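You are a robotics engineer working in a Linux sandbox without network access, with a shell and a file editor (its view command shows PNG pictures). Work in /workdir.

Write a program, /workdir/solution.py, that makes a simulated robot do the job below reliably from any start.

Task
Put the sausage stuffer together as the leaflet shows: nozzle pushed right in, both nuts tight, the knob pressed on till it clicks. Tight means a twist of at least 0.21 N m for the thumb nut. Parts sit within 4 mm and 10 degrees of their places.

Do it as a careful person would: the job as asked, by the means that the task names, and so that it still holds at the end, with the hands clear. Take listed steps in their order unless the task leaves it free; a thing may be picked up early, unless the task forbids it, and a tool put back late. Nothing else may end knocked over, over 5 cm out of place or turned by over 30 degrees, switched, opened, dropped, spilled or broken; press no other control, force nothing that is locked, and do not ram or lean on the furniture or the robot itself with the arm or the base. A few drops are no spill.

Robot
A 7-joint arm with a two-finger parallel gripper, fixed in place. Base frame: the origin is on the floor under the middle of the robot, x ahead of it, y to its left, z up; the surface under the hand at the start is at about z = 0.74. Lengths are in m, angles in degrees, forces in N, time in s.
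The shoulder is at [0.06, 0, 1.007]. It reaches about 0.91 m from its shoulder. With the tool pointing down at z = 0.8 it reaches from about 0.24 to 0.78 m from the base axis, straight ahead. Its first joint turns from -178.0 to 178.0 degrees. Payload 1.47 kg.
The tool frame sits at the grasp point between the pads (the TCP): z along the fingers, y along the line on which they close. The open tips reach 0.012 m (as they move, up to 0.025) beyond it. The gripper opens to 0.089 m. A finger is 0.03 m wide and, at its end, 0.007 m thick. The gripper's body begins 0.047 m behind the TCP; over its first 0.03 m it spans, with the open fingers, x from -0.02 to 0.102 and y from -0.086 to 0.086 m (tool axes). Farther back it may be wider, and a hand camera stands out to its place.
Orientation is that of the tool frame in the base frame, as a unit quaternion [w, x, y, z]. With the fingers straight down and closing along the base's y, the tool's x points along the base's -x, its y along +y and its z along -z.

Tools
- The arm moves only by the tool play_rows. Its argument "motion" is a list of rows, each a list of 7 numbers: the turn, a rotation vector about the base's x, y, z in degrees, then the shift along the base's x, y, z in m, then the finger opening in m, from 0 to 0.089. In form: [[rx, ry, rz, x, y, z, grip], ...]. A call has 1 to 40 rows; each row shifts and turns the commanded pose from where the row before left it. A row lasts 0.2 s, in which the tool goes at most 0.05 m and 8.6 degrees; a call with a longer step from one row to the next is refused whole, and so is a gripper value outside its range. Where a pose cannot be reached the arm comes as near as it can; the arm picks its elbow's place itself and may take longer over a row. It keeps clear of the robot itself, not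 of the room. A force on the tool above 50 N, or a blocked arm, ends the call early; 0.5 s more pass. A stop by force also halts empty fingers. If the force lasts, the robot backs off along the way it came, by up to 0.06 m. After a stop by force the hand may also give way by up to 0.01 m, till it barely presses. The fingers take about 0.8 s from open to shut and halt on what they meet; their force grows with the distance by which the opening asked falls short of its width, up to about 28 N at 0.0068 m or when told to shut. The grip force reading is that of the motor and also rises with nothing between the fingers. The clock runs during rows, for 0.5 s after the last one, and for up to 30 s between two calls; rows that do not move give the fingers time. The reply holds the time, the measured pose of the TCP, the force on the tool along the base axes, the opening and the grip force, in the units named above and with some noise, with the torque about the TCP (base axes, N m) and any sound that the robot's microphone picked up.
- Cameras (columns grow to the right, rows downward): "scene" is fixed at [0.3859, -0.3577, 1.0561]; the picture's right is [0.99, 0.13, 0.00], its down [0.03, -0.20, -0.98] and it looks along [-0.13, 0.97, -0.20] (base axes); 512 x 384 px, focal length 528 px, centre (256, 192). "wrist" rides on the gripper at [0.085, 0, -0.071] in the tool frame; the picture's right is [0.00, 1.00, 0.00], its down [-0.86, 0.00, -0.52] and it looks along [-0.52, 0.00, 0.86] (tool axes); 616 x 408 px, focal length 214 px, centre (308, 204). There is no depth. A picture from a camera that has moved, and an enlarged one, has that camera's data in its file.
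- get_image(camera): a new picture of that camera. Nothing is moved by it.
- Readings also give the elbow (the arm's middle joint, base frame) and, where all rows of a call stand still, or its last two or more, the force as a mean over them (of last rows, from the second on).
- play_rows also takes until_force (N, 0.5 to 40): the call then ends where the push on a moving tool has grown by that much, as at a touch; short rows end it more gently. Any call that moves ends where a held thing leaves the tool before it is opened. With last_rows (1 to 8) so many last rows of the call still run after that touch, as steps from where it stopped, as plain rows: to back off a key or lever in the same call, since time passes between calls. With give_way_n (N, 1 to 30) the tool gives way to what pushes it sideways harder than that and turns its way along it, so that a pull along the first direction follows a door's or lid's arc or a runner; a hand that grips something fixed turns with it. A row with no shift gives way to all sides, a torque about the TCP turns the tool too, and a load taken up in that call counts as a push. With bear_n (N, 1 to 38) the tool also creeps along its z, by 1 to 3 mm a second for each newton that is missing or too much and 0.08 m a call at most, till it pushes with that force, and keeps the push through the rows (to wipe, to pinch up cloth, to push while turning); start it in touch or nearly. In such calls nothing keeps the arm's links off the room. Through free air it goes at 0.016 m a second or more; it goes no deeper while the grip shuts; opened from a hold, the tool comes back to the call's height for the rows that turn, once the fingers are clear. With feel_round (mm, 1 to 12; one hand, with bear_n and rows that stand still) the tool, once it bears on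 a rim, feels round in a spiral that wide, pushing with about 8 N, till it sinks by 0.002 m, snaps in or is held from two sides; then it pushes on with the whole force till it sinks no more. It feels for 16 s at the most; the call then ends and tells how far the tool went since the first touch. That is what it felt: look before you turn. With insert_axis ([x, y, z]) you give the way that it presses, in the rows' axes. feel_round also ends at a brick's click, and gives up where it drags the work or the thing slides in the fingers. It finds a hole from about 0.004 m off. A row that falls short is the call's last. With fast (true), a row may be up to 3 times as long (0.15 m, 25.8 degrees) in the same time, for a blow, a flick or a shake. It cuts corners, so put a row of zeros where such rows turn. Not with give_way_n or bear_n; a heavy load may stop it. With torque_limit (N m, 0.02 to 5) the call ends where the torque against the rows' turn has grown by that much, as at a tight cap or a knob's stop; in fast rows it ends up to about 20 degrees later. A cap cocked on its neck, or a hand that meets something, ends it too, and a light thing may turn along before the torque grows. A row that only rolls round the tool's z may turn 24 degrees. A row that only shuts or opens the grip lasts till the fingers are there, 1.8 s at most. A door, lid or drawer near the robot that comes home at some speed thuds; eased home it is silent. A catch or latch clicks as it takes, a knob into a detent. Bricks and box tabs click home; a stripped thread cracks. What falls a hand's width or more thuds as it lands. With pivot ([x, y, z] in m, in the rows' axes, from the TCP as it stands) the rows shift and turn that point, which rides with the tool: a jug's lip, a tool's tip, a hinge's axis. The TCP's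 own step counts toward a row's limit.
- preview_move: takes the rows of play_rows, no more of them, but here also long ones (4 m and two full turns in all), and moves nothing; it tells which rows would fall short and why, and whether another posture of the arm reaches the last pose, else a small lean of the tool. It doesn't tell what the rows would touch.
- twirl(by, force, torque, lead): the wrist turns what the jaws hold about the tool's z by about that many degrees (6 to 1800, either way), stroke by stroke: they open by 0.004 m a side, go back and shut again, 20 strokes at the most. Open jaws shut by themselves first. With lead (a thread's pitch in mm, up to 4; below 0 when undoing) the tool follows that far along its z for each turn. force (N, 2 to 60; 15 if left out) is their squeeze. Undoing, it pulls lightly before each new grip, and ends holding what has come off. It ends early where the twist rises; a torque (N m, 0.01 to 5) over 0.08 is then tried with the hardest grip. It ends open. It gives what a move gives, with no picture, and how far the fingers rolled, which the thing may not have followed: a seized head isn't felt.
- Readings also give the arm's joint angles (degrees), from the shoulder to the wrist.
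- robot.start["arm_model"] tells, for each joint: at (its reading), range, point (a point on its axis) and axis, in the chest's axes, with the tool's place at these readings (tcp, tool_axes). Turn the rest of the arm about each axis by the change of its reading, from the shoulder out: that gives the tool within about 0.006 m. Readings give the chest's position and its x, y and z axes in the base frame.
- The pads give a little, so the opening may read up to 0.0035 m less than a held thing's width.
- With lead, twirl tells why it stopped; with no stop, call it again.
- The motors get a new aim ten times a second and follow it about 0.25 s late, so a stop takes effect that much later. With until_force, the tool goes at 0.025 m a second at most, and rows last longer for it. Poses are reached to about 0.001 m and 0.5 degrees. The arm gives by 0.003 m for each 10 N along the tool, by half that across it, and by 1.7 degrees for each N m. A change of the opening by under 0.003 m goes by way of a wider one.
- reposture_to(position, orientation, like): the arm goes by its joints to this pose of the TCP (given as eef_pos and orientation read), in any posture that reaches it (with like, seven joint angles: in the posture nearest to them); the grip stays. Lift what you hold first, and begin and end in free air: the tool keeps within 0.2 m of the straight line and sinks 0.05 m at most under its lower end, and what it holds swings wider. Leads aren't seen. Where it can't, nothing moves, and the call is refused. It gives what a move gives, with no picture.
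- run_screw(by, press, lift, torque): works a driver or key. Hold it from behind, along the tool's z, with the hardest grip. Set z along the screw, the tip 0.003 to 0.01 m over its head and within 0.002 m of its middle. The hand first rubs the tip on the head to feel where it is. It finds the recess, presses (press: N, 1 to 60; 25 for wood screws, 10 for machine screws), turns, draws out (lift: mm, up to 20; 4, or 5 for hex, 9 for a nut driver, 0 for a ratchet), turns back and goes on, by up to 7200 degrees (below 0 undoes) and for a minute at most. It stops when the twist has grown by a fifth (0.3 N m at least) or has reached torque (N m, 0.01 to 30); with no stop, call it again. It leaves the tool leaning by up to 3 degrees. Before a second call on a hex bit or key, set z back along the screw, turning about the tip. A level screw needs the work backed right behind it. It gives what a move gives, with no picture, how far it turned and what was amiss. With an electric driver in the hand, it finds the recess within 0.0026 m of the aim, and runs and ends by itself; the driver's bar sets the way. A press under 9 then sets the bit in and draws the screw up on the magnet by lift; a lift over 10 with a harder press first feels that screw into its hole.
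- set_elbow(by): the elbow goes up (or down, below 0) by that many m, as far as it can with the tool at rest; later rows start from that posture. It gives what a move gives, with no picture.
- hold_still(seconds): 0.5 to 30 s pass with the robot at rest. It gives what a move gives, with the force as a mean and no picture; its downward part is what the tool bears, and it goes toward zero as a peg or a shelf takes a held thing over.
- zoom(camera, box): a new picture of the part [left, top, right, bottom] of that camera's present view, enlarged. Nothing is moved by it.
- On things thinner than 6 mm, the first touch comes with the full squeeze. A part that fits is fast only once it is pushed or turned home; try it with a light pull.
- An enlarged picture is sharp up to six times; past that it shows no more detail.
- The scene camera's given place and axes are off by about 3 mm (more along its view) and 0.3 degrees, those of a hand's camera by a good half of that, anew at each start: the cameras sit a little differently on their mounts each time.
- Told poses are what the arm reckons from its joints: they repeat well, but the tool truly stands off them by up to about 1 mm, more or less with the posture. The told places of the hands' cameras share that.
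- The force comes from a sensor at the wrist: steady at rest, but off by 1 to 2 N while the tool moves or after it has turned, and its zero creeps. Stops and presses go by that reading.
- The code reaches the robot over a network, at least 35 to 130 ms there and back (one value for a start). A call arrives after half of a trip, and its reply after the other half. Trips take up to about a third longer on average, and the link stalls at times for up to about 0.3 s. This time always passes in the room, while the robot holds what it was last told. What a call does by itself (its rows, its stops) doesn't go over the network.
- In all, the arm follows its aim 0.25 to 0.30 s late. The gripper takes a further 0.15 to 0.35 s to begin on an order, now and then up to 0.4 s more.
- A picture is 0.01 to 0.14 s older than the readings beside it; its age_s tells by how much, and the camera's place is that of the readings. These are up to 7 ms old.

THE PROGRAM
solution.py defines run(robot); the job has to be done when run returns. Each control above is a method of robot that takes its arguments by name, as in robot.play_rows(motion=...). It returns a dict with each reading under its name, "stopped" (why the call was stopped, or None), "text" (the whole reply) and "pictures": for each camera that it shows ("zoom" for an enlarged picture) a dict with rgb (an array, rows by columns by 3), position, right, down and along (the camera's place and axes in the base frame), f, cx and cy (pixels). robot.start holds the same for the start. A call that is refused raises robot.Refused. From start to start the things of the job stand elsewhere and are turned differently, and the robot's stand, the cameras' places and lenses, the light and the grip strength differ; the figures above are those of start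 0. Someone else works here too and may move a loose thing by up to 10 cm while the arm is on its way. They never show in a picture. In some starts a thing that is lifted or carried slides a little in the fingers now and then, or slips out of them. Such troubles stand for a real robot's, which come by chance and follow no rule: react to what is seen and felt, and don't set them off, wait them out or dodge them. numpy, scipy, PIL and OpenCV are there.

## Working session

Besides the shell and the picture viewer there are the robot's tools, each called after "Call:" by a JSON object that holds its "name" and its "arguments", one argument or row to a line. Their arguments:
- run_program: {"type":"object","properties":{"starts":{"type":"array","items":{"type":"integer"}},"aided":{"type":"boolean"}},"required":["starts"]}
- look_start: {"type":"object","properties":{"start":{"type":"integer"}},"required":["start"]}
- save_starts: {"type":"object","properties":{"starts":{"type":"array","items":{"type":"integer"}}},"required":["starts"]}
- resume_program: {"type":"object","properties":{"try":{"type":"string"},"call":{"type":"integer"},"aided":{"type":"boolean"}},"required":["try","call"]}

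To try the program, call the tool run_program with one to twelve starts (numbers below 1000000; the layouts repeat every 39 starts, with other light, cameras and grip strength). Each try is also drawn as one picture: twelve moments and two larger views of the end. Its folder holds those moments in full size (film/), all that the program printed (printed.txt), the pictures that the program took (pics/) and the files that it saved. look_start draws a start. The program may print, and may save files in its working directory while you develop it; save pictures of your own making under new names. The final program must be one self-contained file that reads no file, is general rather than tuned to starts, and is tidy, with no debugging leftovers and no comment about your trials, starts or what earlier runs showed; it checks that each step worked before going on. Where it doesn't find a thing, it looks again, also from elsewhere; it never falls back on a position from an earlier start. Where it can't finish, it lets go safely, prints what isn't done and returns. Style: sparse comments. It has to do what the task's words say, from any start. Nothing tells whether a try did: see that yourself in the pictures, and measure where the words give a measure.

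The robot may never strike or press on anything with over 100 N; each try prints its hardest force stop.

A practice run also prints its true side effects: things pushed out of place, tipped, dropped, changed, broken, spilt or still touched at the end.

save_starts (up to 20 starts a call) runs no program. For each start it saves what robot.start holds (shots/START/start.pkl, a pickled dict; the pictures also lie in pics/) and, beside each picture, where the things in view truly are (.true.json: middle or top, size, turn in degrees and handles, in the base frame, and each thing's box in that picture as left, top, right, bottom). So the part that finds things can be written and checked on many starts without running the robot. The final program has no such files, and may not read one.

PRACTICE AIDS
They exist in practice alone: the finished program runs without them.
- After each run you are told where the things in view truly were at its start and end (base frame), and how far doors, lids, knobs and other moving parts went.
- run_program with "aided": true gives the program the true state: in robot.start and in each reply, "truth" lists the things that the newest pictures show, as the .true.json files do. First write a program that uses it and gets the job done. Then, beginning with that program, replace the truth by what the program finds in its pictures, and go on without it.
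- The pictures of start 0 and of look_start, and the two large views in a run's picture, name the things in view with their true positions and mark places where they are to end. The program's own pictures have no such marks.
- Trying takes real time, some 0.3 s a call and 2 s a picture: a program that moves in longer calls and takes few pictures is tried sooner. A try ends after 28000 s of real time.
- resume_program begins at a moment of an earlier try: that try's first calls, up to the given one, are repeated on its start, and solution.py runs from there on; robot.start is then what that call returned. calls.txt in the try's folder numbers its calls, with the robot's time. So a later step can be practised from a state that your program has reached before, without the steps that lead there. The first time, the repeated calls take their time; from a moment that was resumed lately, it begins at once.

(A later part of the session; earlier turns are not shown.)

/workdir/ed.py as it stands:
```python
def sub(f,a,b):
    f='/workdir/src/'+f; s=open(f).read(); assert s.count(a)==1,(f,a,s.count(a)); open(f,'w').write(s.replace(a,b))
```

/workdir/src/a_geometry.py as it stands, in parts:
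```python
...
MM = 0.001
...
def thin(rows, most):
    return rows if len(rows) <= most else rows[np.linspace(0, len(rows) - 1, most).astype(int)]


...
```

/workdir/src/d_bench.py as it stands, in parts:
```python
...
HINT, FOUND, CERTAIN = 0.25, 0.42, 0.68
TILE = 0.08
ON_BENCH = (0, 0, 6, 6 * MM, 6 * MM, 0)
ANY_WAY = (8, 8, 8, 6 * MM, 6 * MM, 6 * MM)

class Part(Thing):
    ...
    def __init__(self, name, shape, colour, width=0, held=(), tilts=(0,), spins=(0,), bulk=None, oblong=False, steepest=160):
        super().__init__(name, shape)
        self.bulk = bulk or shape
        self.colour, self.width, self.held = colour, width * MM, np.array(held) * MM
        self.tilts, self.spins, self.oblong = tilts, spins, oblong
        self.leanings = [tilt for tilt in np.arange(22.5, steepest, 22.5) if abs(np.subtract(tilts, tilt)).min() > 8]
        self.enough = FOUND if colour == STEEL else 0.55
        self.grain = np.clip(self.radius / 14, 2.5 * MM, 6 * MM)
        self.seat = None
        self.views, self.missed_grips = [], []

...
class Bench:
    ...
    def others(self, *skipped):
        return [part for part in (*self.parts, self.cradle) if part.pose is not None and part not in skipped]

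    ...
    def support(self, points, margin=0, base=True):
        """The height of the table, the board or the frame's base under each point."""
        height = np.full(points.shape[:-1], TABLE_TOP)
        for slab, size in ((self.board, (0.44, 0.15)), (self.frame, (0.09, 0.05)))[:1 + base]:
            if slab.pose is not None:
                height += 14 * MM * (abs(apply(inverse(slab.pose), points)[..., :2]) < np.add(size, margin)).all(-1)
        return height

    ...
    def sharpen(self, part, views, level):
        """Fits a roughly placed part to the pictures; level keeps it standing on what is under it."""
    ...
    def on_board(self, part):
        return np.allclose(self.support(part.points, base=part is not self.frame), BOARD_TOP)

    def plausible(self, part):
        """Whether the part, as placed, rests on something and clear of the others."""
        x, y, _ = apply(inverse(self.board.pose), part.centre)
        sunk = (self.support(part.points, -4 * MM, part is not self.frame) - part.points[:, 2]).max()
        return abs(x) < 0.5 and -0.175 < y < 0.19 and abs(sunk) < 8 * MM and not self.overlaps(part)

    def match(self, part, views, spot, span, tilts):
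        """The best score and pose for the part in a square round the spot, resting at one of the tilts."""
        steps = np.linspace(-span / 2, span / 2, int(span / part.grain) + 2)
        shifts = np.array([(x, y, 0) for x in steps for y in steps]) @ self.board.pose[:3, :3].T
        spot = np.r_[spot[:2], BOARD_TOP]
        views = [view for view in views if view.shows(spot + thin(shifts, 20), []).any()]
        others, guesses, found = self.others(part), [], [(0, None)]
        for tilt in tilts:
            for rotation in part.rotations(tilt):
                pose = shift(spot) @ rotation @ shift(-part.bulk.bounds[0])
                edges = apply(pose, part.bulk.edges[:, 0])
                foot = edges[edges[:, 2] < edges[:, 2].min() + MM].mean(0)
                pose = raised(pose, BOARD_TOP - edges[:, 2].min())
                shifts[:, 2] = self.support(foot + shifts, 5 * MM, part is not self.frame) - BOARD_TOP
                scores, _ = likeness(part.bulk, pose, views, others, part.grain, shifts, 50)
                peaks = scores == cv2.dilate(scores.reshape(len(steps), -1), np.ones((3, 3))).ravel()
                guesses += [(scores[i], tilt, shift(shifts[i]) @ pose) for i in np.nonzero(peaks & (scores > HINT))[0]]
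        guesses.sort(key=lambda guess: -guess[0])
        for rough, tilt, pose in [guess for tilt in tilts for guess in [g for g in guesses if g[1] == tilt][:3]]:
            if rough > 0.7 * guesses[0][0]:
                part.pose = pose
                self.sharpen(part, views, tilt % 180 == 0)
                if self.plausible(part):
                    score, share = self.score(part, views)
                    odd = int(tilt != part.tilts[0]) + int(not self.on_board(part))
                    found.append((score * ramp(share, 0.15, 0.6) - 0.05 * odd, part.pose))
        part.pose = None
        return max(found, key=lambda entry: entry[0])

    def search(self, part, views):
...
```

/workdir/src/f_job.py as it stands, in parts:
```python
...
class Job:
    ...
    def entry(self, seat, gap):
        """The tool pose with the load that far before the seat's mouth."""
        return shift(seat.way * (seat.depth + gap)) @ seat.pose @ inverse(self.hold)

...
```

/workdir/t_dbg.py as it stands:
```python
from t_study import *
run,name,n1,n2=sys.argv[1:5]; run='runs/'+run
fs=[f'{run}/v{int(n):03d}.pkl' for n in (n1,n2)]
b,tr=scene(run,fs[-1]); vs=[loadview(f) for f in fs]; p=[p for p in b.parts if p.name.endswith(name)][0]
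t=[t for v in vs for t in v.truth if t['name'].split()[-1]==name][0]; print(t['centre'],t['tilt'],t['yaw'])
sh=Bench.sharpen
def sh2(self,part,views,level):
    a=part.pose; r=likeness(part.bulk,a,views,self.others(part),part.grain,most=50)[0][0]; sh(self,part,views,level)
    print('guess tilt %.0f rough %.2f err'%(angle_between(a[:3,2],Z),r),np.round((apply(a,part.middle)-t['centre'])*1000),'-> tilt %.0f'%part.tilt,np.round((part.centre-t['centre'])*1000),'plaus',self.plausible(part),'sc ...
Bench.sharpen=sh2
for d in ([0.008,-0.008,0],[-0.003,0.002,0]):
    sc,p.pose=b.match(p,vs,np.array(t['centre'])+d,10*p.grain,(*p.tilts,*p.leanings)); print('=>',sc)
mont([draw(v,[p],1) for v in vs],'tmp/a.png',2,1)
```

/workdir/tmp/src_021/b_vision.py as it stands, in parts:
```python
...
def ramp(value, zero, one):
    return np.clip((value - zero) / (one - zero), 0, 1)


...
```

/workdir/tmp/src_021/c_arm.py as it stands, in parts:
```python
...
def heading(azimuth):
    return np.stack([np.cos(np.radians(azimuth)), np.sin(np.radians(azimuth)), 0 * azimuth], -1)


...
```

```bash
cd /workdir && cat src/e_plan.py src/c_arm.py
```

```text
# ---------------------------------------------------------------- planning

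CRUISE, CLEAR = 0.975, 1.06
LEANS = (0, 10, -10, 20, -20, 30, -30, 45, -45, 60, -60)
ANY_TURN = tuple(range(0, 360, 15))


class Seat(NamedTuple):
    """Where a part goes: its pose on a base, how deep it slides in along its z, and equally good turns about a pivot."""
    base: Thing
    offset: np.ndarray
    depth: float = 0
    turns: tuple = ANY_TURN
    pivot: np.ndarray = np.zeros(3)

    @property
    def pose(self):
        return self.base.pose @ self.offset

    @property
    def way(self):
        return self.pose[:3, 2] if self.depth else Z

    def turned(self, spin):
        return self._replace(offset=turn(Z * spin, apply(self.offset, self.pivot)) @ self.offset, turns=(0,))


class Plan(NamedTuple):
    pick: np.ndarray
    place: np.ndarray
    seat: Seat
    opening: float


def facing(pose):
    """The bearing of a standing part's x axis or of a lying part's z axis."""
    return np.where(abs(pose[..., 2, 2]) > 0.95, bearing(pose[..., :3, 0]), bearing(pose[..., :3, 2]))


class Planner:
    """Chooses grips and routes that keep the hand and its load clear of everything on the bench."""

    def __init__(self, bench):
        self.bench = bench

    def path(self, stops, bodies, obstacles, margin, floor):
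        """Tool poses by way of these stations, no higher than need be. bodies: what moves, in the tool frame."""
        stations = []
        for first, last in zip(stops, stops[1:]):
            sweep, length = last - first, np.linalg.norm((at_station(last) - at_station(first))[:2, 3])
            stations += [*np.linspace(first, last, int(max(length / 0.02, abs(sweep[1] + sweep[3]) / 8, abs(sweep[4]) / 6)) + 2)]
        stations = np.array(stations)
        needs = [self.bench.rise([Thing(body.name, body.shape, pose @ body.pose) for body in bodies], obstacles, margin, margin)
                 for pose in at_station(stations)]
        heights = np.maximum(stations[:, 2] + needs, max(min(stops[0][2], stops[-1][2]), floor))
        apart = abs(np.arange(len(heights))[:, None] - np.arange(len(heights)))
        heights = (heights - 0.025 * np.maximum(apart - 1, 0)).max(1)
        stations[:, 2] = np.minimum(np.maximum.accumulate(heights), np.maximum.accumulate(heights[::-1])[::-1])
        return at_station(stations)

    def detours(self, start, goal):
        """Lists of stations by which to go along the board instead of straight."""
        board, ends = self.bench.board.pose, np.array([station(start), station(goal)])
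        for lane in np.arange(-0.12, 0.13, 0.03):
            corners = apply(board, apply(inverse(board), np.array([start, goal])[:, :3, 3]) * X + Y * lane)
            first, last = (np.c_[np.tile(corner[:2], (2, 1)), ends[:, 2:]] for corner in station(tool_pose(corners, [0, 0])))
            yield from ([corner] for corner in (*first, *last))
            yield from ([first[i], last[j]] for i, j in ((0, 0), (0, 1), (1, 1)))

    def hazard(self, poses, load):
        """How long the load is carried how high; that counts most near the table's front edge."""
        rows = np.maximum(np.linalg.norm(np.diff(poses[:, :3, 3], axis=0), axis=1) / 0.025,
                          turn_between(poses[1:], poses[:-1]) / 8)
        points = np.array([apply(inverse(self.bench.board.pose) @ pose, load.points) for pose in poses])
        harm = (points[..., 2].min(1) + 0.005) * np.interp(points[..., 1].mean(1), (-0.15, 0.05, 0.11, 0.15), (5, 1, 1, 2))
        return rows @ (harm[1:] + harm[:-1])

    def route(self, start, goal, opening, load=None, hold=None, lowest=0, thorough=False):
        """Tool poses from start to goal; None if the arm cannot do it. thorough: seek the lowest way for the load."""
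        first, last = station(start), station(goal)
        if np.linalg.norm(difference(start, goal)[1][:2]) < 0.012 and turn_between(start, goal) < 8:
            return [goal]
        bodies = [hand_at(np.eye(4), opening)] + ([Thing('load', load.shape, hold)] if load else [])
        ways = [[], *(self.detours(start, goal) if thorough else [])]
        most_strain = max(1, posture(start)[1] + 0.05)
        for margin, floor in ((0.028, lowest), (0.02, 0), (0.013, 0), (0.007, 0))[bool(load):]:
            paths = (self.path([first, *way, last], bodies, self.bench.others(load), margin, floor) for way in ways)
            paths = [np.array([start, *poses, goal]) for poses in paths if posture(poses)[1].max() < most_strain]
            if paths:
                return [*min(paths, key=lambda poses: thorough and self.hazard(poses, bodies[-1]))[1:]]
        return None

    def home(self, pose, hang=0):
        """An easy upright pose high over the given one, with room under it for a load that hangs that far."""
        return self.lookout(pose[:3, 3], CLEAR + hang, np.clip(station(pose)[3], -100, 100))

    def hover(self, part, pick, opening):
        """The pose over the pick with the finger tips just above the part."""
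        return raised(pick, part.points[:, 2].max() + 0.02 - hand_at(pick, opening).points[:, 2].min())

    def grips(self, part, tilt):
        """Ways to take the part that let it be set down at the tilt.

        Each is a tool pose, the tool's lean at the other end, how far the part will drop there, and a cost.
        """
        axis, upright = part.pose[:3, 2], abs(part.pose[2, 2]) > 0.95
        azimuths = bearing(part.pose[:3, 0 if part.oblong else 2]) + np.array([0, 180])
        if part.oblong and abs(part.pose[2, 1]) > 0.3:
            return
        if not part.oblong and abs(axis[2]) > 0.99:
            azimuths = ANY_TURN
        alongs = (0,) if upright or part is self.bench.nozzle else np.array([0, 5, -5, 10, -10]) * MM
        corners = hand_shape(round(part.width / MM)).edges[:, 0]
        reach = finger_reach(part.width)
        for held, azimuth in product(part.held[:1] if upright else part.held, azimuths):
            line = apply(part.pose, np.outer(np.linspace(*held, 12), Z))
            slope = np.degrees(np.arctan2(axis @ heading(azimuth), axis[2]))
            for swung, lean in product({round(wrap(slope - tilt), 3), round(wrap(slope + tilt), 3)}, LEANS):
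                righting = abs(swung) > 15
                if abs(lean + swung) > 64 or abs(lean) > 45 and not righting:
                    continue
                new_up = Z @ turn(heading(azimuth - 90) * swung)[:3, :3]
                for along, drop in product(alongs, (0, 5 * MM)[:1 + righting]):
                    pose = tool_pose(line.mean(0) + axis * along, azimuth, lean) @ shift(Z * (0.02 - reach))
                    if righting:
                        low = (part.points @ new_up).min() - (apply(pose, corners) @ new_up).min()
                        pose = shift(new_up * max(low + 2 * MM - drop, 0)) @ pose
                    points = apply(pose, corners)
                    pose = raised(pose, max((self.bench.ground(points, 2 * MM) + 2.5 * MM - points[:, 2]).max(), 0))
                    x, _, z = apply(inverse(pose), line).T
                    covered = ((abs(x) < 0.014) & (z < reach - 1.5 * MM)).mean() * np.ptp(held)
                    off_balance = abs(held.mean() - part.held[-1].mean())
                    if covered > 4.5 * MM:
                        yield (pose, lean + swung, drop,
                               2 * ramp(covered, 10 * MM, 4 * MM) + 20 * (abs(along) + off_balance) + 100 * drop)

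    def room(self, tools, width, obstacles, load=None):
        """The cost of how near the open hand comes to the obstacles, and the opening to use."""
        for cost, spare, margin in ((0, 20, 12), (0.5, 16, 7), (1.5, 10, 3)):
            opening = min(width + spare * MM, WIDE_OPEN)
            if all(self.bench.rise([hand_at(tool, opening)], obstacles, margin * MM, 0.5 * MM) <= 0 for tool in tools) \
                    and (load is None or self.bench.rise([hand_at(tools[0], opening)], [load], MM, 0.5 * MM) <= 0):
                return cost, opening
        return np.inf, None

    def plan(self, part, seats, tool):
        """The best way to bring the part to one of the seats, or None. tool: where the hand is now."""
        grips = seats and list(self.grips(part, angle_between(seats[0].pose[:3, 2], Z)))
        if not grips:
            return None
        picks, leans, drops, costs = (np.array(column) for column in zip(*grips))
        holds = inverse(picks) @ part.pose
        hovers = np.array([self.hover(part, pick, part.width) for pick in picks])
        strain = np.maximum(posture(picks)[1], posture(hovers)[1])
        costs = costs + np.where(strain < 1, 2 * strain ** 2, np.inf) + 0.03 * (abs(station(picks)[:, 4]) + abs(leans))
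        costs += 0.001 * (abs(station(picks)[:, 3] - station(tool)[3]) + 1.5 * abs(station(picks)[:, 3]))
        costs -= 0.7 * (turn_between(hovers, tool) < 6) * (np.linalg.norm((hovers - tool)[:, :3, 3], axis=1) < 0.01)
        costs += sum(3 * (turn_between(picks, missed) < 35) for missed in part.missed_grips)
        if part is self.bench.barrel:
            costs += 2 * ramp(angle_between(picks[:, :3, 0] * [1, 1, 0], -part.pose[:3, 1]), 90, 150)

        spots = [seat.turned(spin) for seat in seats for spin in seat.turns]
        targets = np.array([spot.pose for spot in spots])
        azimuths = facing(targets) - facing(tool_pose(np.zeros(3), 0, leans) @ holds)[:, None]
        places = tool_pose(np.zeros(3), azimuths, leans[:, None])
        places[..., :3, 3] = targets[:, :3, 3] - (places @ holds[:, None])[..., :3, 3]
        places[..., 2, 3] += drops[:, None]
        entries = places.copy()
        entries[..., :3, 3] += seats[0].way * (seats[0].depth + 0.015)
        strain = np.maximum(posture(places)[1], posture(entries)[1])
        costs = costs[:, None] + np.where(strain < 1, 2 * strain ** 2, np.inf)
        costs += 0.001 * (abs(station(places)[..., 3] - station(picks)[:, 3:4]) + abs(station(places)[..., 3]))
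        costs += np.linalg.norm(targets[:, :3, 3] - part.centre, axis=1)

        obstacles = self.bench.others(part)
        loose = self.bench.loose(part) if seats[0].depth else obstacles
        at_pick, best, best_cost, tests, routes = {}, None, np.inf, 0, 0
        for i, j in zip(*np.unravel_index(np.argsort(costs, axis=None), costs.shape)):
            if costs[i, j] >= best_cost or tests > 500 or routes > 25:
                break
            if i not in at_pick:
                at_pick[i] = self.room([picks[i]], part.width, obstacles, part)
                if at_pick[i][1] and not self.route(self.home(hovers[i]), hovers[i], at_pick[i][1]):
                    at_pick[i] = np.inf, None
            cost, opening = costs[i, j] + at_pick[i][0], at_pick[i][1]
            if cost >= best_cost:
                continue
            tests += 1
            cost += self.room([places[i, j], entries[i, j]], part.width, obstacles)[0]
            loads = [Thing('load', part.shape, pose @ holds[i]) for pose in (places[i, j], entries[i, j])]
            if cost >= best_cost or self.bench.rise(loads, loose, 8 * MM, -2 * MM) > 0:
                continue
            routes += 1
            if self.route(picks[i], entries[i, j], part.width, part, holds[i]):
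                best, best_cost = Plan(picks[i], places[i, j], spots[j], opening), cost
        return best

    def feasible(self, part, seats, tool, cleared):
        """Whether there would be a plan with the cleared parts out of the way."""
        poses = [other.pose for other in cleared]
        for other in cleared:
            other.pose = None
        plan = self.plan(part, seats, tool)
        for other, pose in zip(cleared, poses):
            other.pose = pose
        return plan is not None

    def corridor(self):
        """Points along the way by which the nozzle comes in."""
        return apply(self.bench.frame.pose, np.outer(np.linspace(0.05, 0.165, 12), -Y))

    def parking(self, part, tilt, avoid=()):
        """Free seats on the board for the part at the given tilt."""
        board, middle = self.bench.board, part.bulk.bounds[0]
        rotation = turn(X * tilt) @ turn(Z * 90 * (tilt > 0)) @ shift(-middle)
        outline = apply(rotation, part.shape.points)
        extent = np.hypot(outline[:, 0], outline[:, 1]).max()
        taken = np.concatenate([self.corridor(), *(thing.points[::3] for thing in (*self.bench.others(part), *avoid))])
        choices = []
        for x in np.arange(-0.39, 0.4, 0.03):
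            for y in np.arange(-0.09, 0.1, 0.03):
                spot = apply(board.pose, np.array([x, y, 0]))
                gap = np.linalg.norm((taken - spot)[:, :2], axis=1).min() - min(extent, 0.06)
                radius = np.linalg.norm((spot - SHOULDER)[:2])
                if gap > 0.02 and abs(y) + extent < 0.15 and abs(x) + extent < 0.43:
                    cost = np.linalg.norm(spot - part.centre) + 8 * max(0.07 - gap, 0) + 3 * max(abs(radius - 0.45) - 0.09, 0)
                    choices.append((cost, x, y))
        return [Seat(board, shift([x, y, -outline[:, 2].min()]) @ rotation, pivot=middle)
                for _, x, y in sorted(choices)[:12:2]]

    def stages(self, part, seats, tool):
        """Seats on the board from which the part, left the way up that it is, can be brought to the seats."""
        now, found = part.pose, []
        for seat, spin in product(self.parking(part, part.resting_tilt)[:3], range(0, 360, 30)):
            part.pose = seat.turned(spin).pose
            if len(found) < 8 and self.feasible(part, seats, tool, self.bench.loose(part)):
                found.append(seat.turned(spin))
        part.pose = now
        return found

    def within_grasp(self, part, obstacles):
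        return any(posture(pose)[1] < 1 and self.room([pose], part.width, obstacles)[0] < 1
                   for pose, *_ in self.grips(part, part.resting_tilt))

    def slides(self, part):
        """Shifts by which the part can slide, those that end most in the open first."""
        bench, points, choices = self.bench, thin(part.points, 300), []
        obstacles = bench.others(part)
        cloud = np.concatenate([thing.points for thing in obstacles])
        for way in heading(np.array(ANY_TURN) + facing(part.pose)):
            rolling = (not part.level) * np.linalg.norm(np.cross(way, part.pose[:3, 2]))
            for by in np.outer(np.arange(0.01, 0.16, 0.01), way):
                if min(thing.gaps(points + by).min() for thing in (bench.board, *obstacles)) < -3 * MM:
                    break
                room = min(np.linalg.norm((cloud - part.centre - by)[:, :2], axis=1).min(), 0.08)
                edge = max(abs(apply(inverse(bench.board.pose), part.centre + by)[1]) - 0.09, 0)
                if by @ way > 0.025:
                    choices.append((by @ way * (1 + 2 * rolling) - 3 * room + 4 * edge, *by))
        return np.array(sorted(choices)).reshape(-1, 4)[::2, 1:]

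    def drag(self, part):
        """A pose for the shut fingers on top of the part and a shift that draws it into the open; or None."""
        if np.ptp(part.points[:, 2]) > 0.07:
            return None
        obstacles, corners = self.bench.others(part), hand_shape(0).edges[:, 0]
        length = part.pose[:3, :3] @ (np.ptp(part.shape.points, axis=0) * (X if part.oblong else Z))

        def free(pose):
            return posture(pose)[1] < 1 and self.bench.rise([hand_at(pose, 0)], obstacles, 3 * MM, 2 * MM) <= 0

        starts = []
        for lean, along, azimuth in product(LEANS[:9], (0, 0.3, -0.3), ANY_TURN[::2]):
            pose = tool_pose(np.zeros(3), azimuth + facing(part.pose), lean)
            points = apply(pose, corners)
            pose = shift(part.centre + along * length - points[points[:, 2] < points[:, 2].min() + MM].mean(0)) @ pose
            pose = raised(pose, self.bench.rise([hand_at(pose, 0)], [part], 0, 0))
            starts += [pose] * int(free(pose))
        for by, start in product(self.slides(part), starts):
            hover = self.hover(part, start, 0)
            if all(free(shift(by * share) @ start) for share in np.linspace(1, 0.1, 8)) and self.route(self.home(hover), hover, 0):
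                return start, by
        return None

    def lookout(self, point, height, side, lean=0):
        """A pose over the point, or as near to that as the arm comes with ease."""
        radius, direction = station(tool_pose(point, 0))[:2]
        height = max([height] + [thing.points[:, 2].max() + 0.045 for thing in self.bench.others()])
        detours = sorted(np.arange(-0.4, 0.3, 0.02), key=abs)
        poses = at_station(np.array([(radius + detour, direction, height, side, lean) for detour in detours]))
        return poses[np.argmax(posture(poses)[1] < 0.6)]


# ---------------------------------------------------------------- the arm

SHOULDER = np.array([0.06, 0, 1.007])
UPPER_ARM, FOREARM, WRIST_OFFSET, HAND_LENGTH = 0.2977, 0.3512, 0.076, 0.247
WIDE_OPEN = 0.088
TOUCH = 6


class Failure(Exception):
    """The job cannot be finished."""


class Upset(Exception):
    """A step went wrong in a way that a new look and a new try may mend."""


class Slip(Upset):
    """The part is not in the fingers."""


class Jam(Upset):
    """The part does not come back out of its seat."""


def tool_pose(position, azimuth, lean=0):
    """Fingers down, camera side toward azimuth, finger tips swung toward that side by lean."""
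    azimuth, lean = np.broadcast_arrays(azimuth, lean)
    angles = np.stack([azimuth, -lean, np.full(lean.shape, 180)], -1)
    pose = np.tile(np.eye(4), lean.shape + (1, 1))
    rotations = Rotation.from_euler('ZYX', angles.reshape(-1, 3), degrees=True)
    pose[..., :3, :3] = rotations.as_matrix().reshape(lean.shape + (3, 3))
    pose[..., :3, 3] = position
    return pose


def heading(azimuth):
    return np.stack([np.cos(np.radians(azimuth)), np.sin(np.radians(azimuth)), 0 * azimuth], -1)


def station(pose):
    """A tool pose as seen from the shoulder: radius, bearing, height, camera side, lean."""
    arm = pose[..., :3, 3] - SHOULDER
    azimuth = bearing(pose[..., :3, 1]) + 90
    lean = np.degrees(np.arctan2((pose[..., :3, 2] * heading(azimuth)).sum(-1), -pose[..., 2, 2]))
    return np.stack([np.hypot(arm[..., 0], arm[..., 1]), bearing(arm), pose[..., 2, 3],
                     wrap(azimuth - bearing(arm)), lean], -1)


def at_station(stations):
    radius, direction, height, side, lean = np.moveaxis(stations, -1, 0)
    position = SHOULDER * [1, 1, 0] + heading(direction) * radius[..., None] + Z * height[..., None]
    return tool_pose(position, direction + side, lean)


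def posture(pose):
    """Joint angles with the elbow straight up, and a strain that passes 1 where that posture fails."""
    def about(axis, a, b):
        return np.degrees(np.arctan2((np.cross(a, b) * axis).sum(-1), (a * b).sum(-1)))

    fingers = pose[..., :3, 2]
    flange = pose[..., :3, 3] - HAND_LENGTH * fingers - SHOULDER
    offset = unit(flange * [1, 1, 0])
    for _ in range(6):
        wrist = flange - WRIST_OFFSET * offset
        span, flat = np.linalg.norm(wrist, axis=-1), np.hypot(wrist[..., 0], wrist[..., 1])
        rise = np.degrees(np.arctan2(wrist[..., 2], flat))
        at_wrist, at_shoulder = (np.degrees(np.arccos(np.clip((a * a + span ** 2 - b * b) / (2 * a * span), -1, 1)))
                                 for a, b in ((FOREARM, UPPER_ARM), (UPPER_ARM, FOREARM)))
        pitch = np.radians(rise - at_wrist - 12.75)[..., None]
        forearm = heading(bearing(wrist)) * np.cos(pitch) + Z * np.sin(pitch)
        hinge = unit(np.cross(forearm, fingers))
        offset = np.cross(fingers, hinge)
    q2 = 90 - rise - at_shoulder - 10.15
    q5 = about(forearm, heading(bearing(wrist) + 90), hinge)
    q6 = angle_between(forearm, fingers)
    q7 = about(fingers, offset, pose[..., :3, 0])
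    joints = np.stack([bearing(wrist), q2, 0 * q2, at_wrist + at_shoulder + 22.9, q5, q6, q7], -1)
    camera = pose[..., :3, 3] + pose[..., :3, :3] @ np.array([0.1, 0, -0.07]) - SHOULDER
    limits = [(span - 0.60) / 0.043, (0.19 - span) / 0.05, (0.16 - flat) / 0.05, (24 - q6) / 12, (abs(q5) - 60) / 35,
              (abs(q7) - 150) / 28, (0.16 - np.hypot(camera[..., 0], camera[..., 1])) / 0.06]
    return joints, np.maximum(np.max(limits, 0), 0)


class Arm:
    """Moves the robot and takes its pictures."""

    def __init__(self, robot):
        self.robot, self.reading = robot, robot.start
        self.aim, self.opening = self.pose, WIDE_OPEN
        self.clicked = False
        self.wrist_view, self.scene_view = (
            View(picture, inverse(self.pose) @ camera_pose(picture), self.hand)
            for picture in (robot.start['pictures']['wrist'], robot.start['pictures']['scene']))

    @property
    def pose(self):
        pose = shift(self.reading['eef_pos'])
        pose[:3, :3] = Rotation.from_quat(np.roll(self.reading['orientation'], -1)).as_matrix()
        return pose

    @property
    def width(self):
        return self.reading['grip_width']

    @property
    def hand(self):
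        return hand_at(self.pose, self.width)

    def look(self, points=None, margin=0):
        """A new picture from the hand, enlarged round the points if any are given."""
        whole = self.wrist_view
        if points is None:
            return View(self.robot.get_image(camera='wrist')['pictures']['wrist'], whole.mount, self.hand)
        points = np.reshape(points, (-1, 1, 3)) + margin * np.r_[np.eye(3), -np.eye(3)]
        pixels = whole.project(apply(whole.hand.pose @ inverse(self.pose), points))[0].clip(0, whole.size)
        low, high = pixels.min((0, 1)) - 8, pixels.max((0, 1)) + 8
        half = whole.size / 2 * np.clip(((high - low) / whole.size).max(), 1 / 6, 1)
        middle = ((low + high) / 2).clip(half, whole.size - half)
        box = np.r_[middle - half, middle + half].clip(0, np.tile(whole.size, 2))
        return View(self.robot.zoom(camera='wrist', box=box.tolist())['pictures']['zoom'], whole.mount, self.hand)

    def call(self, control, **arguments):
        """Runs one of the robot's controls; True if it was cut short."""
        self.reading = getattr(self.robot, control)(**arguments)
        stopped, text = self.reading['stopped'] or '', self.reading['text']
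        cut_short = bool(stopped) or 'out of reach' in text
        self.clicked |= bool(re.search('heard:.*(snap|click)', text))
        if cut_short or control != 'play_rows' or 'bear_n' in arguments:
            self.aim = self.pose
        if 'left the tool' in stopped:
            raise Slip('the part slipped out of the fingers')
        if 'passed its limit' in stopped or 'blocked' in stopped:
            raise Upset(stopped)
        return cut_short

    def play(self, steps, **options):
        """Plays steps (turn and shift); True if they were cut short."""
        rows = [[*map(float, step), float(self.opening)] for step in steps]
        return any(self.call('play_rows', motion=rows[i:i + 40], **options) for i in range(0, len(rows), 40))

    def follow(self, poses, stride=0.035, rest=0, **options):
        steps = []
        for pose in poses:
            spin, slide = difference(self.aim, pose)
            count = int(max(np.linalg.norm(slide) / stride, np.linalg.norm(spin) / 8.3)) + 1
            steps += [np.r_[spin, slide] / count] * count
            self.aim = pose
        return self.play(steps + [np.zeros(6)] * rest, **options)

    def nudge(self, by, stride=0.012):
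        self.follow([shift(by) @ self.aim], stride, rest=1)

    def place_exactly(self, pose):
        self.follow([pose], 0.015, rest=1)
        slide = difference(self.pose, pose)[1]
        if 0.8 * MM < np.linalg.norm(slide) < 5 * MM:
            self.play([np.r_[0, 0, 0, 0.7 * slide], np.zeros(6)])

    def feel(self, by, force=TOUCH, stride=0.004):
        """Shifts the tool until it meets something; True if it did."""
        return self.follow([shift(by) @ self.aim], stride, until_force=force)

    def grip(self, opening):
        self.opening = min(opening, WIDE_OPEN)
        self.play([np.zeros(6)])

    def unwind(self, position, side):
        """Rolls the upright tool round to that camera side, the way that the last joint allows."""
        azimuth = bearing(self.aim[:3, 1]) + 90
        by_joint = self.reading['joint angles'][6] + side
        roll = by_joint + wrap(bearing(position - SHOULDER) + side - azimuth - by_joint)
        self.follow(tool_pose(position, azimuth + roll * np.linspace(0, 1, int(abs(roll) / 8) + 2)), rest=1)

    def repose(self, pose):
        """Goes to pose by the joints, ending with the elbow up."""
        quaternion = np.roll(Rotation.from_matrix(pose[:3, :3]).as_quat(), 1)
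        self.call('reposture_to', position=pose[:3, 3].tolist(), orientation=quaternion.tolist(),
                  like=posture(pose)[0].tolist())
```

```bash
cd /workdir && cat > tmp/p1.py <<'EOF'
from ed import sub
sub('d_bench.py', '''        others, guesses, found = self.others(part), [], [(0, None)]
''', '''        others, guesses = self.others(part), []
''')
sub('d_bench.py', '''        for rough, tilt, pose in [guess for tilt in tilts for guess in [g for g in guesses if g[1] == tilt][:3]]:
            if rough > 0.7 * guesses[0][0]:
                part.pose = pose
                self.sharpen(part, views, tilt % 180 == 0)
                if self.plausible(part):
                    score, share = self.score(part, views)
                    odd = int(tilt != part.tilts[0]) + int(not self.on_board(part))
                    found.append((score * ramp(share, 0.15, 0.6) - 0.05 * odd, part.pose))
        part.pose = None
        return max(found, key=lambda entry: entry[0])
''', '''        found = []
        for tilt in tilts:
            rivals = [guess for guess in guesses if guess[1] == tilt]
            for rough, _, pose in rivals[:3]:
                if rough > 0.7 * (rivals if tilt in part.tilts else guesses)[0][0]:
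                    found.append(self.judge(part, views, pose, tilt % 180 == 0))
        found.sort(key=lambda entry: -entry[0])
        found += [self.judge(part, views, pose, False) for score, pose in found[:3] if score and abs(pose[2, 2]) < 0.999]
        part.pose = None
        return max([(0, None), *found], key=lambda entry: entry[0])
''')
sub('d_bench.py', '''    def match(self, part''', '''    def judge(self, part, views, pose, level):
        """Sharpens a guess at the part's pose and scores it; unusual ways of lying count for less."""
        part.pose = pose
        self.sharpen(part, views, level)
        if not self.plausible(part):
            return 0, None
        score, share = self.score(part, views)
        odd = sum((abs(part.tilt - part.tilts[0]) > 8, abs(part.tilt - part.resting_tilt) > 8, not self.on_board(part)))
        return score * ramp(share, 0.15, 0.6) - 0.05 * odd, part.pose

    def match(self, part''')
EOF
python3 tmp/p1.py && cat vt.py | head -40 && export OMP_NUM_THREADS=1 && sh build.sh dev && python3 t_dbg.py 022_start44 barrel 46 48 && python3 t_dbg.py 022_start45 piston 193 195
```

```text
# offline helpers
import pickle,glob,json,time,sys
src=''.join(open(f).read() for f in sorted(glob.glob('/workdir/src/[a-y]_*.py')))
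exec(compile(src,'core','exec'))
from PIL import Image
from mont import mont
def qpose(p,q):
    T=shift(p);T[:3,:3]=Rotation.from_quat([*q[1:],q[0]]).as_matrix();return T
def loadview(f,mount=None):
    d=pickle.load(open(f,'rb'))
    T=qpose(d['pos'],d['quat']); mount=mount if mount is not None else d['mount'] if 'mount' in d else inverse(T)@camera_pose(d['pic'])
    v=View(d['pic'],mount,hand_at(T,d['grip']))
    v.raw=d['pic']['rgb'];v.truth=d.get('truth');return v
SH={'frame':FRAME,'barrel':BARREL,'nozzle':NOZZLE,'piston':PISTON,'crossbar':CROSSBAR,'nut':NUT,'ring':RING,'knob':KNOB,'board':BOARD}
def from_truth(t):
    n=t['name'].split()[-1]
    if n not in SH: return None
    th=Thing(n,SH[n]); R=turn(Z*t['yaw'])
    if n=='nozzle': R=R@turn(X*90)
    elif t['tilt']>5: R=R@turn(X*t['tilt'])
    th.pose=shift(t['centre'])@R@shift(-th.middle)
    if n=='board': th.pose[2,3]=BOARD_TOP
    elif t['tilt']<5: th.pose[2,3]=t['foot_top_z'][0]
    return th
def draw(v,things,scale=2,hand=False,col=(0,255,0)):
    im=cv2.resize(v.raw,None,fx=scale,fy=scale,interpolation=cv2.INTER_CUBIC)
    for t in things:
        if t.pose is None: continue
        p,n,_=v.edge_points(t.shape,t.pose,[o for o in things if o is not t and o.pose is not None and o.name!='board'])
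        for u in v.project(p)[0]: cv2.circle(im,tuple(int(x) for x in (u*scale-0.5)*8),6,col,-1,cv2.LINE_AA,3)
    if hand:
        h=v.hand; r=h.shape.outline(apply(inverse(h.pose),v.eye))
        u,d=v.project(apply(h.pose,r[:,:3]))
        for w in u[d>0.01]: cv2.circle(im,tuple(int(x) for x in w*scale),2,(255,0,255),-1)
    return Image.fromarray(im)
1792 solution.py
[0.712, 0.225, 0.809] 0 -76.0
guess tilt 0 rough 0.41 err [10. -4.  0.] -> tilt 0 [ 1.  1. -0.] plaus True score 0.60 1.00
guess tilt 0 rough 0.43 err [ 19. -17.   0.] -> tilt 0 [1. 1. 0.] plaus True score 0.60 1.00
guess tilt 90 rough 0.38 err [ 28.   7. -38.] -> tilt 95 [ 34.  10. -20.] plaus True score 0.27 1.00
guess tilt 90 rough 0.38 err [ 32.  12. -38.] -> tilt 77 [ 36.  10. -20.] plaus True score 0.25 1.00
guess tilt 90 rough 0.39 err [ 28.   7. -38.] -> tilt 98 [ 32.   9. -18.] plaus True score 0.27 1.00
guess tilt 23 rough 0.60 err [22.  6.  2.] -> tilt 23 [33. 17. -0.] plaus True score 0.38 1.00
guess tilt 23 rough 0.59 err [22.  5.  2.] -> tilt 22 [35. 14.  1.] plaus True score 0.40 1.00
guess tilt 23 rough 0.66 err [18.  2.  2.] -> tilt 163 [27.  4. -1.] plaus True score 0.32 1.00
guess tilt 45 rough 0.38 err [21. -7. -4.] -> tilt 32 [ 27. -23.  13.] plaus True score 0.45 1.00
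guess tilt 45 rough 0.49 err [21. 11. -4.] -> tilt 123 [20. -8.  5.] plaus True score 0.30 1.00
guess tilt 45 rough 0.46 err [24. -8. -4.] -> tilt 33 [ 28. -24.  11.] plaus True score 0.48 1.00
guess tilt 135 rough 0.50 err [20.  8. -4.] -> tilt 134 [ 4. 16.  1.] plaus True score 0.36 1.00
guess tilt 135 rough 0.51 err [17.  9. -4.] -> tilt 133 [20. 13. -7.] plaus True score 0.37 1.00
guess tilt 135 rough 0.49 err [21.  2. -4.] -> tilt 132 [28.  1. -7.] plaus True score 0.31 1.00
guess tilt 157 rough 0.54 err [19.  8.  2.] -> tilt 16 [30. 11. -6.] plaus False score 0.38 1.00
guess tilt 157 rough 0.55 err [23.  3.  2.] -> tilt 162 [32.  8. -4.] plaus False score 0.34 1.00
guess tilt 157 rough 0.47 err [22. -2.  2.] -> tilt 24 [ 26. -20.  -3.] plaus False score 0.36 1.00
guess tilt 33 rough 0.62 err [ 28. -24.  11.] -> tilt 157 [23. -4. -6.] plaus False score 0.35 1.00
=> 0.5492167991124937
guess tilt 0 rough 0.48 err [12. -7.  0.] -> tilt 0 [ 1.  1. -0.] plaus True score 0.60 1.00
guess tilt 0 rough 0.42 err [ 21. -16.   0.] -> tilt 0 [ 1.  1. -0.] plaus True score 0.60 1.00
guess tilt 90 rough 0.37 err [  4. -18. -38.] -> tilt 102 [  7. -10. -40.] plaus False score 0.33 1.00
guess tilt 90 rough 0.36 err [  4.  13. -38.] -> tilt 99 [  9.  19. -33.] plaus False score 0.27 1.00
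guess tilt 90 rough 0.34 err [ 12.  -0. -38.] -> tilt 94 [ 22.  -1. -15.] plaus True score 0.30 1.00
guess tilt 23 rough 0.56 err [11.  8.  2.] -> tilt 12 [28.  9. -2.] plaus True score 0.45 1.00
guess tilt 23 rough 0.55 err [16. -4.  2.] -> tilt 19 [ 32. -16.  -0.] plaus False score 0.30 1.00
guess tilt 23 rough 0.46 err [12.  9.  2.] -> tilt 12 [28.  9. -2.] plaus True score 0.45 1.00
guess tilt 45 rough 0.47 err [18. 14. -4.] -> tilt 137 [19. 15. -2.] plaus True score 0.37 1.00
guess tilt 45 rough 0.47 err [17.  7. -4.] -> tilt 57 [ 22. -12.  14.] plaus True score 0.31 1.00
guess tilt 45 rough 0.34 err [19.  3. -4.] -> tilt 54 [32. -9. 15.] plaus True score 0.36 1.00
guess tilt 112 rough 0.46 err [ 22.  13. -18.] -> tilt 121 [14. 19.  4.] plaus True score 0.31 1.00
guess tilt 135 rough 0.56 err [14. 18. -4.] -> tilt 147 [17. 18.  0.] plaus True score 0.50 1.00
guess tilt 135 rough 0.47 err [15. 10. -4.] -> tilt 133 [ 4. 16.  1.] plaus True score 0.34 1.00
guess tilt 135 rough 0.50 err [15. 19. -4.] -> tilt 145 [17. 18.  1.] plaus True score 0.45 1.00
guess tilt 157 rough 0.59 err [11.  8.  2.] -> tilt 13 [27.  9. -2.] plaus True score 0.41 1.00
guess tilt 157 rough 0.49 err [12.  9.  2.] -> tilt 13 [27.  9. -2.] plaus True score 0.44 1.00
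guess tilt 157 rough 0.65 err [12. 17.  2.] -> tilt 153 [24. 20. -4.] plaus True score 0.47 1.00
guess tilt 147 rough 0.54 err [17. 18.  0.] -> tilt 32 [18. 21. -5.] plaus False score 0.45 1.00
=> 0.5492167991124937
[-0.076, 0.662, 0.764] 103 149.0
guess tilt 0 rough 0.42 err [-19.   7.  60.] -> tilt 0 [-15.   4.  60.] plaus False score 0.37 1.00
guess tilt 0 rough 0.43 err [-15.  -4.  74.] -> tilt 0 [-8. -3. 74.] plaus True score 0.36 1.00
guess tilt 0 rough 0.38 err [-27.  -0.  60.] -> tilt 0 [-31.  -0.  60.] plaus False score 0.41 1.00
guess tilt 97 rough 0.56 err [0. 4. 7.] -> tilt 91 [-0.  2.  6.] plaus True score 0.59 1.00
guess tilt 97 rough 0.53 err [-4. 15.  7.] -> tilt 100 [-4.  9.  3.] plaus True score 0.53 1.00
guess tilt 97 rough 0.49 err [ 8. 27. -7.] -> tilt 106 [ 10.  28. -24.] plaus False score 0.39 1.00
guess tilt 23 rough 0.31 err [35.  7. 77.] -> tilt 26 [36.  9. 76.] plaus True score 0.28 1.00
guess tilt 23 rough 0.34 err [-19. -23.  63.] -> tilt 21 [-20. -26.  52.] plaus False score 0.21 1.00
guess tilt 23 rough 0.37 err [ 20. -16.  77.] -> tilt 24 [11. -8. 84.] plaus True score 0.33 1.00
guess tilt 45 rough 0.56 err [  8. -50.  53.] -> tilt 43 [  9. -52.  51.] plaus False score 0.30 1.00
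guess tilt 45 rough 0.52 err [-23.   4.  67.] -> tilt 44 [-20.   2.  56.] plaus False score 0.41 1.00
guess tilt 45 rough 0.51 err [20.  7. 67.] -> tilt 46 [22.  7. 54.] plaus False score 0.43 1.00
guess tilt 68 rough 0.57 err [ 0.  4. 45.] -> tilt 69 [ 0.  1. 36.] plaus True score 0.60 1.00
guess tilt 68 rough 0.38 err [ -4. -39.  31.] -> tilt 69 [ -4. -39.  34.] plaus True score 0.38 1.00
guess tilt 68 rough 0.40 err [  8. -35.  31.] -> tilt 62 [  8. -35.  29.] plaus False score 0.24 1.00
guess tilt 112 rough 0.52 err [12. 31. 11.] -> tilt 115 [15. 33.  9.] plaus True score 0.45 1.00
guess tilt 112 rough 0.59 err [ -4. -31.  25.] -> tilt 115 [ -3. -31.  18.] plaus True score 0.41 1.00
guess tilt 112 rough 0.47 err [ 4. 15. 11.] -> tilt 118 [ 3. 13. -1.] plaus False score 0.48 1.00
guess tilt 135 rough 0.56 err [  4. -47.  51.] -> tilt 139 [  1. -49.  45.] plaus True score 0.26 1.00
guess tilt 135 rough 0.53 err [-7. 11. 51.] -> tilt 135 [-9.  7. 48.] plaus True score 0.50 1.00
guess tilt 135 rough 0.50 err [  8. -50.  37.] -> tilt 129 [ 15. -51.  29.] plaus True score 0.35 1.00
guess tilt 157 rough 0.47 err [ 4. 31. 54.] -> tilt 166 [ 8. 25. 61.] plaus True score 0.31 1.00
guess tilt 157 rough 0.38 err [ 0. 19. 54.] -> tilt 158 [-2. 16. 52.] plaus True score 0.33 1.00
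guess tilt 157 rough 0.35 err [-11.  -0.  54.] -> tilt 160 [-14.  -1.  40.] plaus False score 0.23 1.00
guess tilt 91 rough 0.48 err [-0.  2.  6.] -> tilt 92 [0. 0. 6.] plaus True score 0.63 1.00
guess tilt 69 rough 0.55 err [ 0.  1. 36.] -> tilt 76 [-1. -1. 29.] plaus True score 0.61 1.00
guess tilt 100 rough 0.55 err [-4.  9.  3.] -> tilt 99 [-4.  5.  5.] plaus True score 0.53 1.00
=> 0.5321958013844231
guess tilt 0 rough 0.38 err [-34.  -2.  60.] -> tilt 0 [-34.  -4.  60.] plaus False score 0.32 1.00
guess tilt 0 rough 0.45 err [-15.  10.  60.] -> tilt 0 [-14.   6.  60.] plaus False score 0.37 1.00
guess tilt 0 rough 0.43 err [-15.  25.  60.] -> tilt 0 [-13.  25.  60.] plaus False score 0.22 1.00
guess tilt 97 rough 0.59 err [-3.  6.  7.] -> tilt 94 [-5.  0. 11.] plaus True score 0.55 1.00
guess tilt 97 rough 0.49 err [-3. 14.  7.] -> tilt 99 [-3.  9.  2.] plaus True score 0.52 1.00
guess tilt 97 rough 0.52 err [ 9. 25. -7.] -> tilt 107 [ 12.  23. -26.] plaus False score 0.48 1.00
guess tilt 23 rough 0.37 err [28.  6. 77.] -> tilt 26 [26. 10. 79.] plaus True score 0.27 1.00
guess tilt 23 rough 0.37 err [-18.  29.  63.] -> tilt 19 [-21.  19.  59.] plaus True score 0.27 1.00
guess tilt 23 rough 0.39 err [-15.  33.  63.] -> tilt 24 [-13.  35.  69.] plaus True score 0.25 1.00
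guess tilt 45 rough 0.54 err [-18.   6.  67.] -> tilt 46 [-13.   5.  51.] plaus False score 0.41 1.00
guess tilt 45 rough 0.45 err [ 1. 41. 53.] -> tilt 46 [ 2. 47. 46.] plaus True score 0.26 1.00
guess tilt 45 rough 0.39 err [20.  6. 67.] -> tilt 44 [23.  6. 55.] plaus False score 0.43 1.00
guess tilt 68 rough 0.55 err [ 1.  2. 45.] -> tilt 69 [ 0.  1. 37.] plaus True score 0.58 1.00
guess tilt 68 rough 0.51 err [-7. 10. 45.] -> tilt 74 [-7.  6. 32.] plaus True score 0.42 1.00
guess tilt 68 rough 0.45 err [-38.   2.  45.] -> tilt 76 [-33.   2.  21.] plaus False score 0.41 0.93
guess tilt 112 rough 0.58 err [ -3. -33.  25.] -> tilt 115 [ -3. -31.  18.] plaus True score 0.41 1.00
guess tilt 112 rough 0.51 err [12. 29. 11.] -> tilt 120 [14. 29.  5.] plaus False score 0.44 1.00
guess tilt 112 rough 0.44 err [-18.  14.  11.] -> tilt 117 [-22.  10.  -7.] plaus False score 0.39 1.00
guess tilt 135 rough 0.52 err [-7. 25. 51.] -> tilt 141 [-13.  24.  27.] plaus False score 0.27 1.00
guess tilt 135 rough 0.53 err [ -7. -29.  37.] -> tilt 137 [ -6. -27.  40.] plaus True score 0.34 1.00
guess tilt 135 rough 0.57 err [-22.  10.  51.] -> tilt 132 [-21.   6.  60.] plaus False score 0.42 1.00
guess tilt 157 rough 0.46 err [-42.  -2.  54.] -> tilt 155 [-40.  -2.  54.] plaus True score 0.35 1.00
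guess tilt 157 rough 0.42 err [-3. 14. 68.] -> tilt 156 [-4.  9. 64.] plaus True score 0.35 1.00
guess tilt 157 rough 0.38 err [-3. 21. 68.] -> tilt 160 [-6. 13. 61.] plaus False score 0.33 1.00
guess tilt 94 rough 0.48 err [-5.  0. 11.] -> tilt 102 [-0. -0. -0.] plaus True score 0.79 1.00
guess tilt 69 rough 0.54 err [ 0.  1. 37.] -> tilt 76 [-1. -1. 29.] plaus True score 0.59 1.00
guess tilt 99 rough 0.55 err [-3.  9.  2.] -> tilt 99 [-4.  5.  5.] plaus True score 0.53 1.00
=> 0.690650914629838
```

```bash
cd /workdir && cat > tmp/p1.py <<'EOF'
from ed import sub
sub('d_bench.py', '''TILE = 0.08
''', '''TILE = 0.08
LEANINGS = (22, 45, 68, 82, 91, 103, 115, 135, 157)
''')
sub('d_bench.py', '''[tilt for tilt in np.arange(22.5, steepest, 22.5) if abs(np.subtract(tilts, tilt)).min() > 8]''',
 '''[tilt for tilt in LEANINGS if tilt < steepest and abs(np.subtract(tilts, tilt)).min() > 5]''')
sub('d_bench.py', '''    def judge(self''', '''    def balanced(self, part):
        """Whether the points at which the part, as placed, touches something lie round its middle."""
        if abs(part.tilt - part.resting_tilt) < 3:
            return True
        points = thin(part.points, 600)
        gaps = np.min([points[:, 2] - self.support(points, 2 * MM), *(other.gaps(points) for other in self.others(part))], 0)
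        reaches = (points[gaps < 4 * MM] - points.mean(0)) @ heading(np.arange(0, 360, 15)).T
        return reaches.max(0, initial=-1).min() > -5 * MM

    def judge(self''')
sub('d_bench.py', '''        odd = sum((abs(part.tilt - part.tilts[0]) > 8, abs(part.tilt - part.resting_tilt) > 8, not self.on_board(part)))
        return score * ramp(share, 0.15, 0.6) - 0.05 * odd, part.pose
''', '''        odd = np.dot((0.05, 0.05, 0.2), (abs(part.tilt - part.tilts[0]) > 8, not self.on_board(part), not self.balanced(part)))
        return score * ramp(share, 0.15, 0.6) - odd, part.pose
''')
sub('d_bench.py', '''for score, pose in found[:3] if score and abs''', '''for score, pose in found[:3] if score > 0 and abs''')
EOF
python3 tmp/p1.py && export OMP_NUM_THREADS=1 && sh build.sh dev && python3 t_dbg.py 022_start45 piston 193 195 | grep '=>' ; sed -n 1,140p src/a_geometry.py; time python3 t_study.py runs/022_*
```

```text
1802 solution.py
=> 0.6924034912245564
=> 0.691488777791443
"""Assembles the sausage stuffer: barrel, nozzle, piston, crossbar, two nuts, stop ring, knob.

Parts are found by matching their shapes to the cameras' pictures. Poses are 4 x 4 matrices in
the base frame; lengths are in metres, except for the shapes, which are drawn in millimetres.
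"""
import re
from contextlib import suppress
from functools import cached_property, lru_cache
from itertools import product
from typing import NamedTuple

import cv2
import numpy as np
from scipy.spatial.transform import Rotation

MM = 0.001
X, Y, Z = np.eye(3)
TABLE_TOP = 0.74
BOARD_TOP = 0.754
RED, YELLOW, BLACK, WHITE, STEEL, BLUE = range(6)


# ---------------------------------------------------------------- geometry

def unit(v):
    return v / (np.linalg.norm(v, axis=-1, keepdims=True) + 1e-12)


def wrap(angle):
    return (angle + 180) % 360 - 180


def bearing(v):
    return np.degrees(np.arctan2(v[..., 1], v[..., 0]))


def angle_between(a, b):
    return np.degrees(np.arccos(np.clip((unit(a) * unit(b)).sum(-1), -1, 1)))


def shift(v):
    pose = np.eye(4)
    pose[:3, 3] = v
    return pose


def raised(pose, by):
    return shift(Z * by) @ pose


def turn(rotvec, about=(0, 0, 0)):
    pose = np.eye(4)
    pose[:3, :3] = Rotation.from_rotvec(rotvec, degrees=True).as_matrix()
    pose[:3, 3] = about - pose[:3, :3] @ about
    return pose


def inverse(pose):
    return np.linalg.inv(pose)


def swing(a, b):
    """The smallest turn that takes direction a to direction b."""
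    return turn(unit(np.cross(a, b)) * angle_between(a, b))


def apply(pose, points):
    return points @ pose[:3, :3].T + pose[:3, 3]


def difference(a, b):
    """Rotation vector (degrees) and shift that lead from pose a to pose b."""
    spin = Rotation.from_matrix(b[:3, :3] @ a[:3, :3].T).as_rotvec(degrees=True)
    return spin, b[:3, 3] - a[:3, 3]


def turn_between(a, b):
    """The angle between the orientations of poses."""
    return np.degrees(np.arccos(np.clip(((a * b)[..., :3, :3].sum((-1, -2)) - 1) / 2, -1, 1)))


def spread(length, spacing):
    count = max(1, int(np.ceil(length / spacing)))
    return (np.arange(count) + 0.5) / count


def thin(rows, most):
    return rows if len(rows) <= most else rows[np.linspace(0, len(rows) - 1, most).astype(int)]


def crossing(solids, points, ways, margin):
    """Where the lines points + t * ways enter and leave each convex solid, grown by margin."""
    depth = solids[..., :3] @ points.T + solids[..., 3:] - margin
    rate = solids[..., :3] @ np.atleast_2d(ways).T
    rate = np.where(np.abs(rate) < 1e-9, 1e-9, rate)
    t = -depth / rate
    return np.where(rate < 0, t, -np.inf).max(1), np.where(rate > 0, t, np.inf).min(1)


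def blocked(solids, points, eye, margin):
    if not len(solids) or not len(points):
        return np.zeros(len(points), bool)
    enter, leave = crossing(solids, points, eye - points, margin)
    return ((np.maximum(enter, 0) < leave) & (leave < 1)).any(0)


class Shape:
    """A rigid body as convex solids, sharp edges and coloured surface points."""
    SIDES = 12

    def __init__(self, spacing=4):
        self.spacing = spacing
        self.solids = np.zeros((0, self.SIDES + 2, 4))
        self.edges = np.zeros((0, 4, 3))     # point, tangent, normals of the two faces
        self.flanks = np.zeros((0, 9))       # centre, axis, radius, normal (outward, along)
        self.skin = np.zeros((0, 7))         # point, normal, colour

    def _solid(self, planes, at):
        planes = np.array(planes, float) * [1, 1, 1, MM]
        planes = np.resize(planes, (self.SIDES + 2, 4)) @ inverse(at)
        self.solids = np.concatenate([self.solids, planes[None]])

    def _edge(self, points, tangents, first, second, at):
        rows = np.stack(np.broadcast_arrays(points * MM, tangents, first, second), 1) @ at[:3, :3].T
        rows[:, 0] += at[:3, 3]
        self.edges = np.concatenate([self.edges, rows])

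    def _patch(self, points, normals, colour, at):
        normals = np.broadcast_to(normals, points.shape) @ at[:3, :3].T
        rows = np.c_[apply(at, points * MM), normals, np.full(len(points), colour)]
        self.skin = np.concatenate([self.skin, rows])

    def _spokes(self, radius, gap=0):
        share = spread(max(2 * np.pi * radius, 14 * self.spacing), self.spacing)
        angle = np.radians(-90 + gap + share * (360 - 2 * gap))
        return np.c_[np.cos(angle), np.sin(angle), 0 * angle]

    def lathe(self, profile, at=np.eye(4), gap=0):
        """A turned body. profile: (radius, height, colour) round its section, anticlockwise."""
        corners = np.array([corner[:2] for corner in profile], float)
BAD 022_start46/v164.pkl barrel near=False old=0.29 new=0.52 err=12 tilt=20/16 11s
BAD 022_start53/v186.pkl crossbar near=False old=0.45 new=0.55 err=103 tilt=7/30 1s
BAD 022_start53/v197.pkl crossbar near=False old=0.43 new=0.57 err=103 tilt=7/30 1s
111 114
real	3m26.675s
user	6m45.787s
sys	0m0.737s
```

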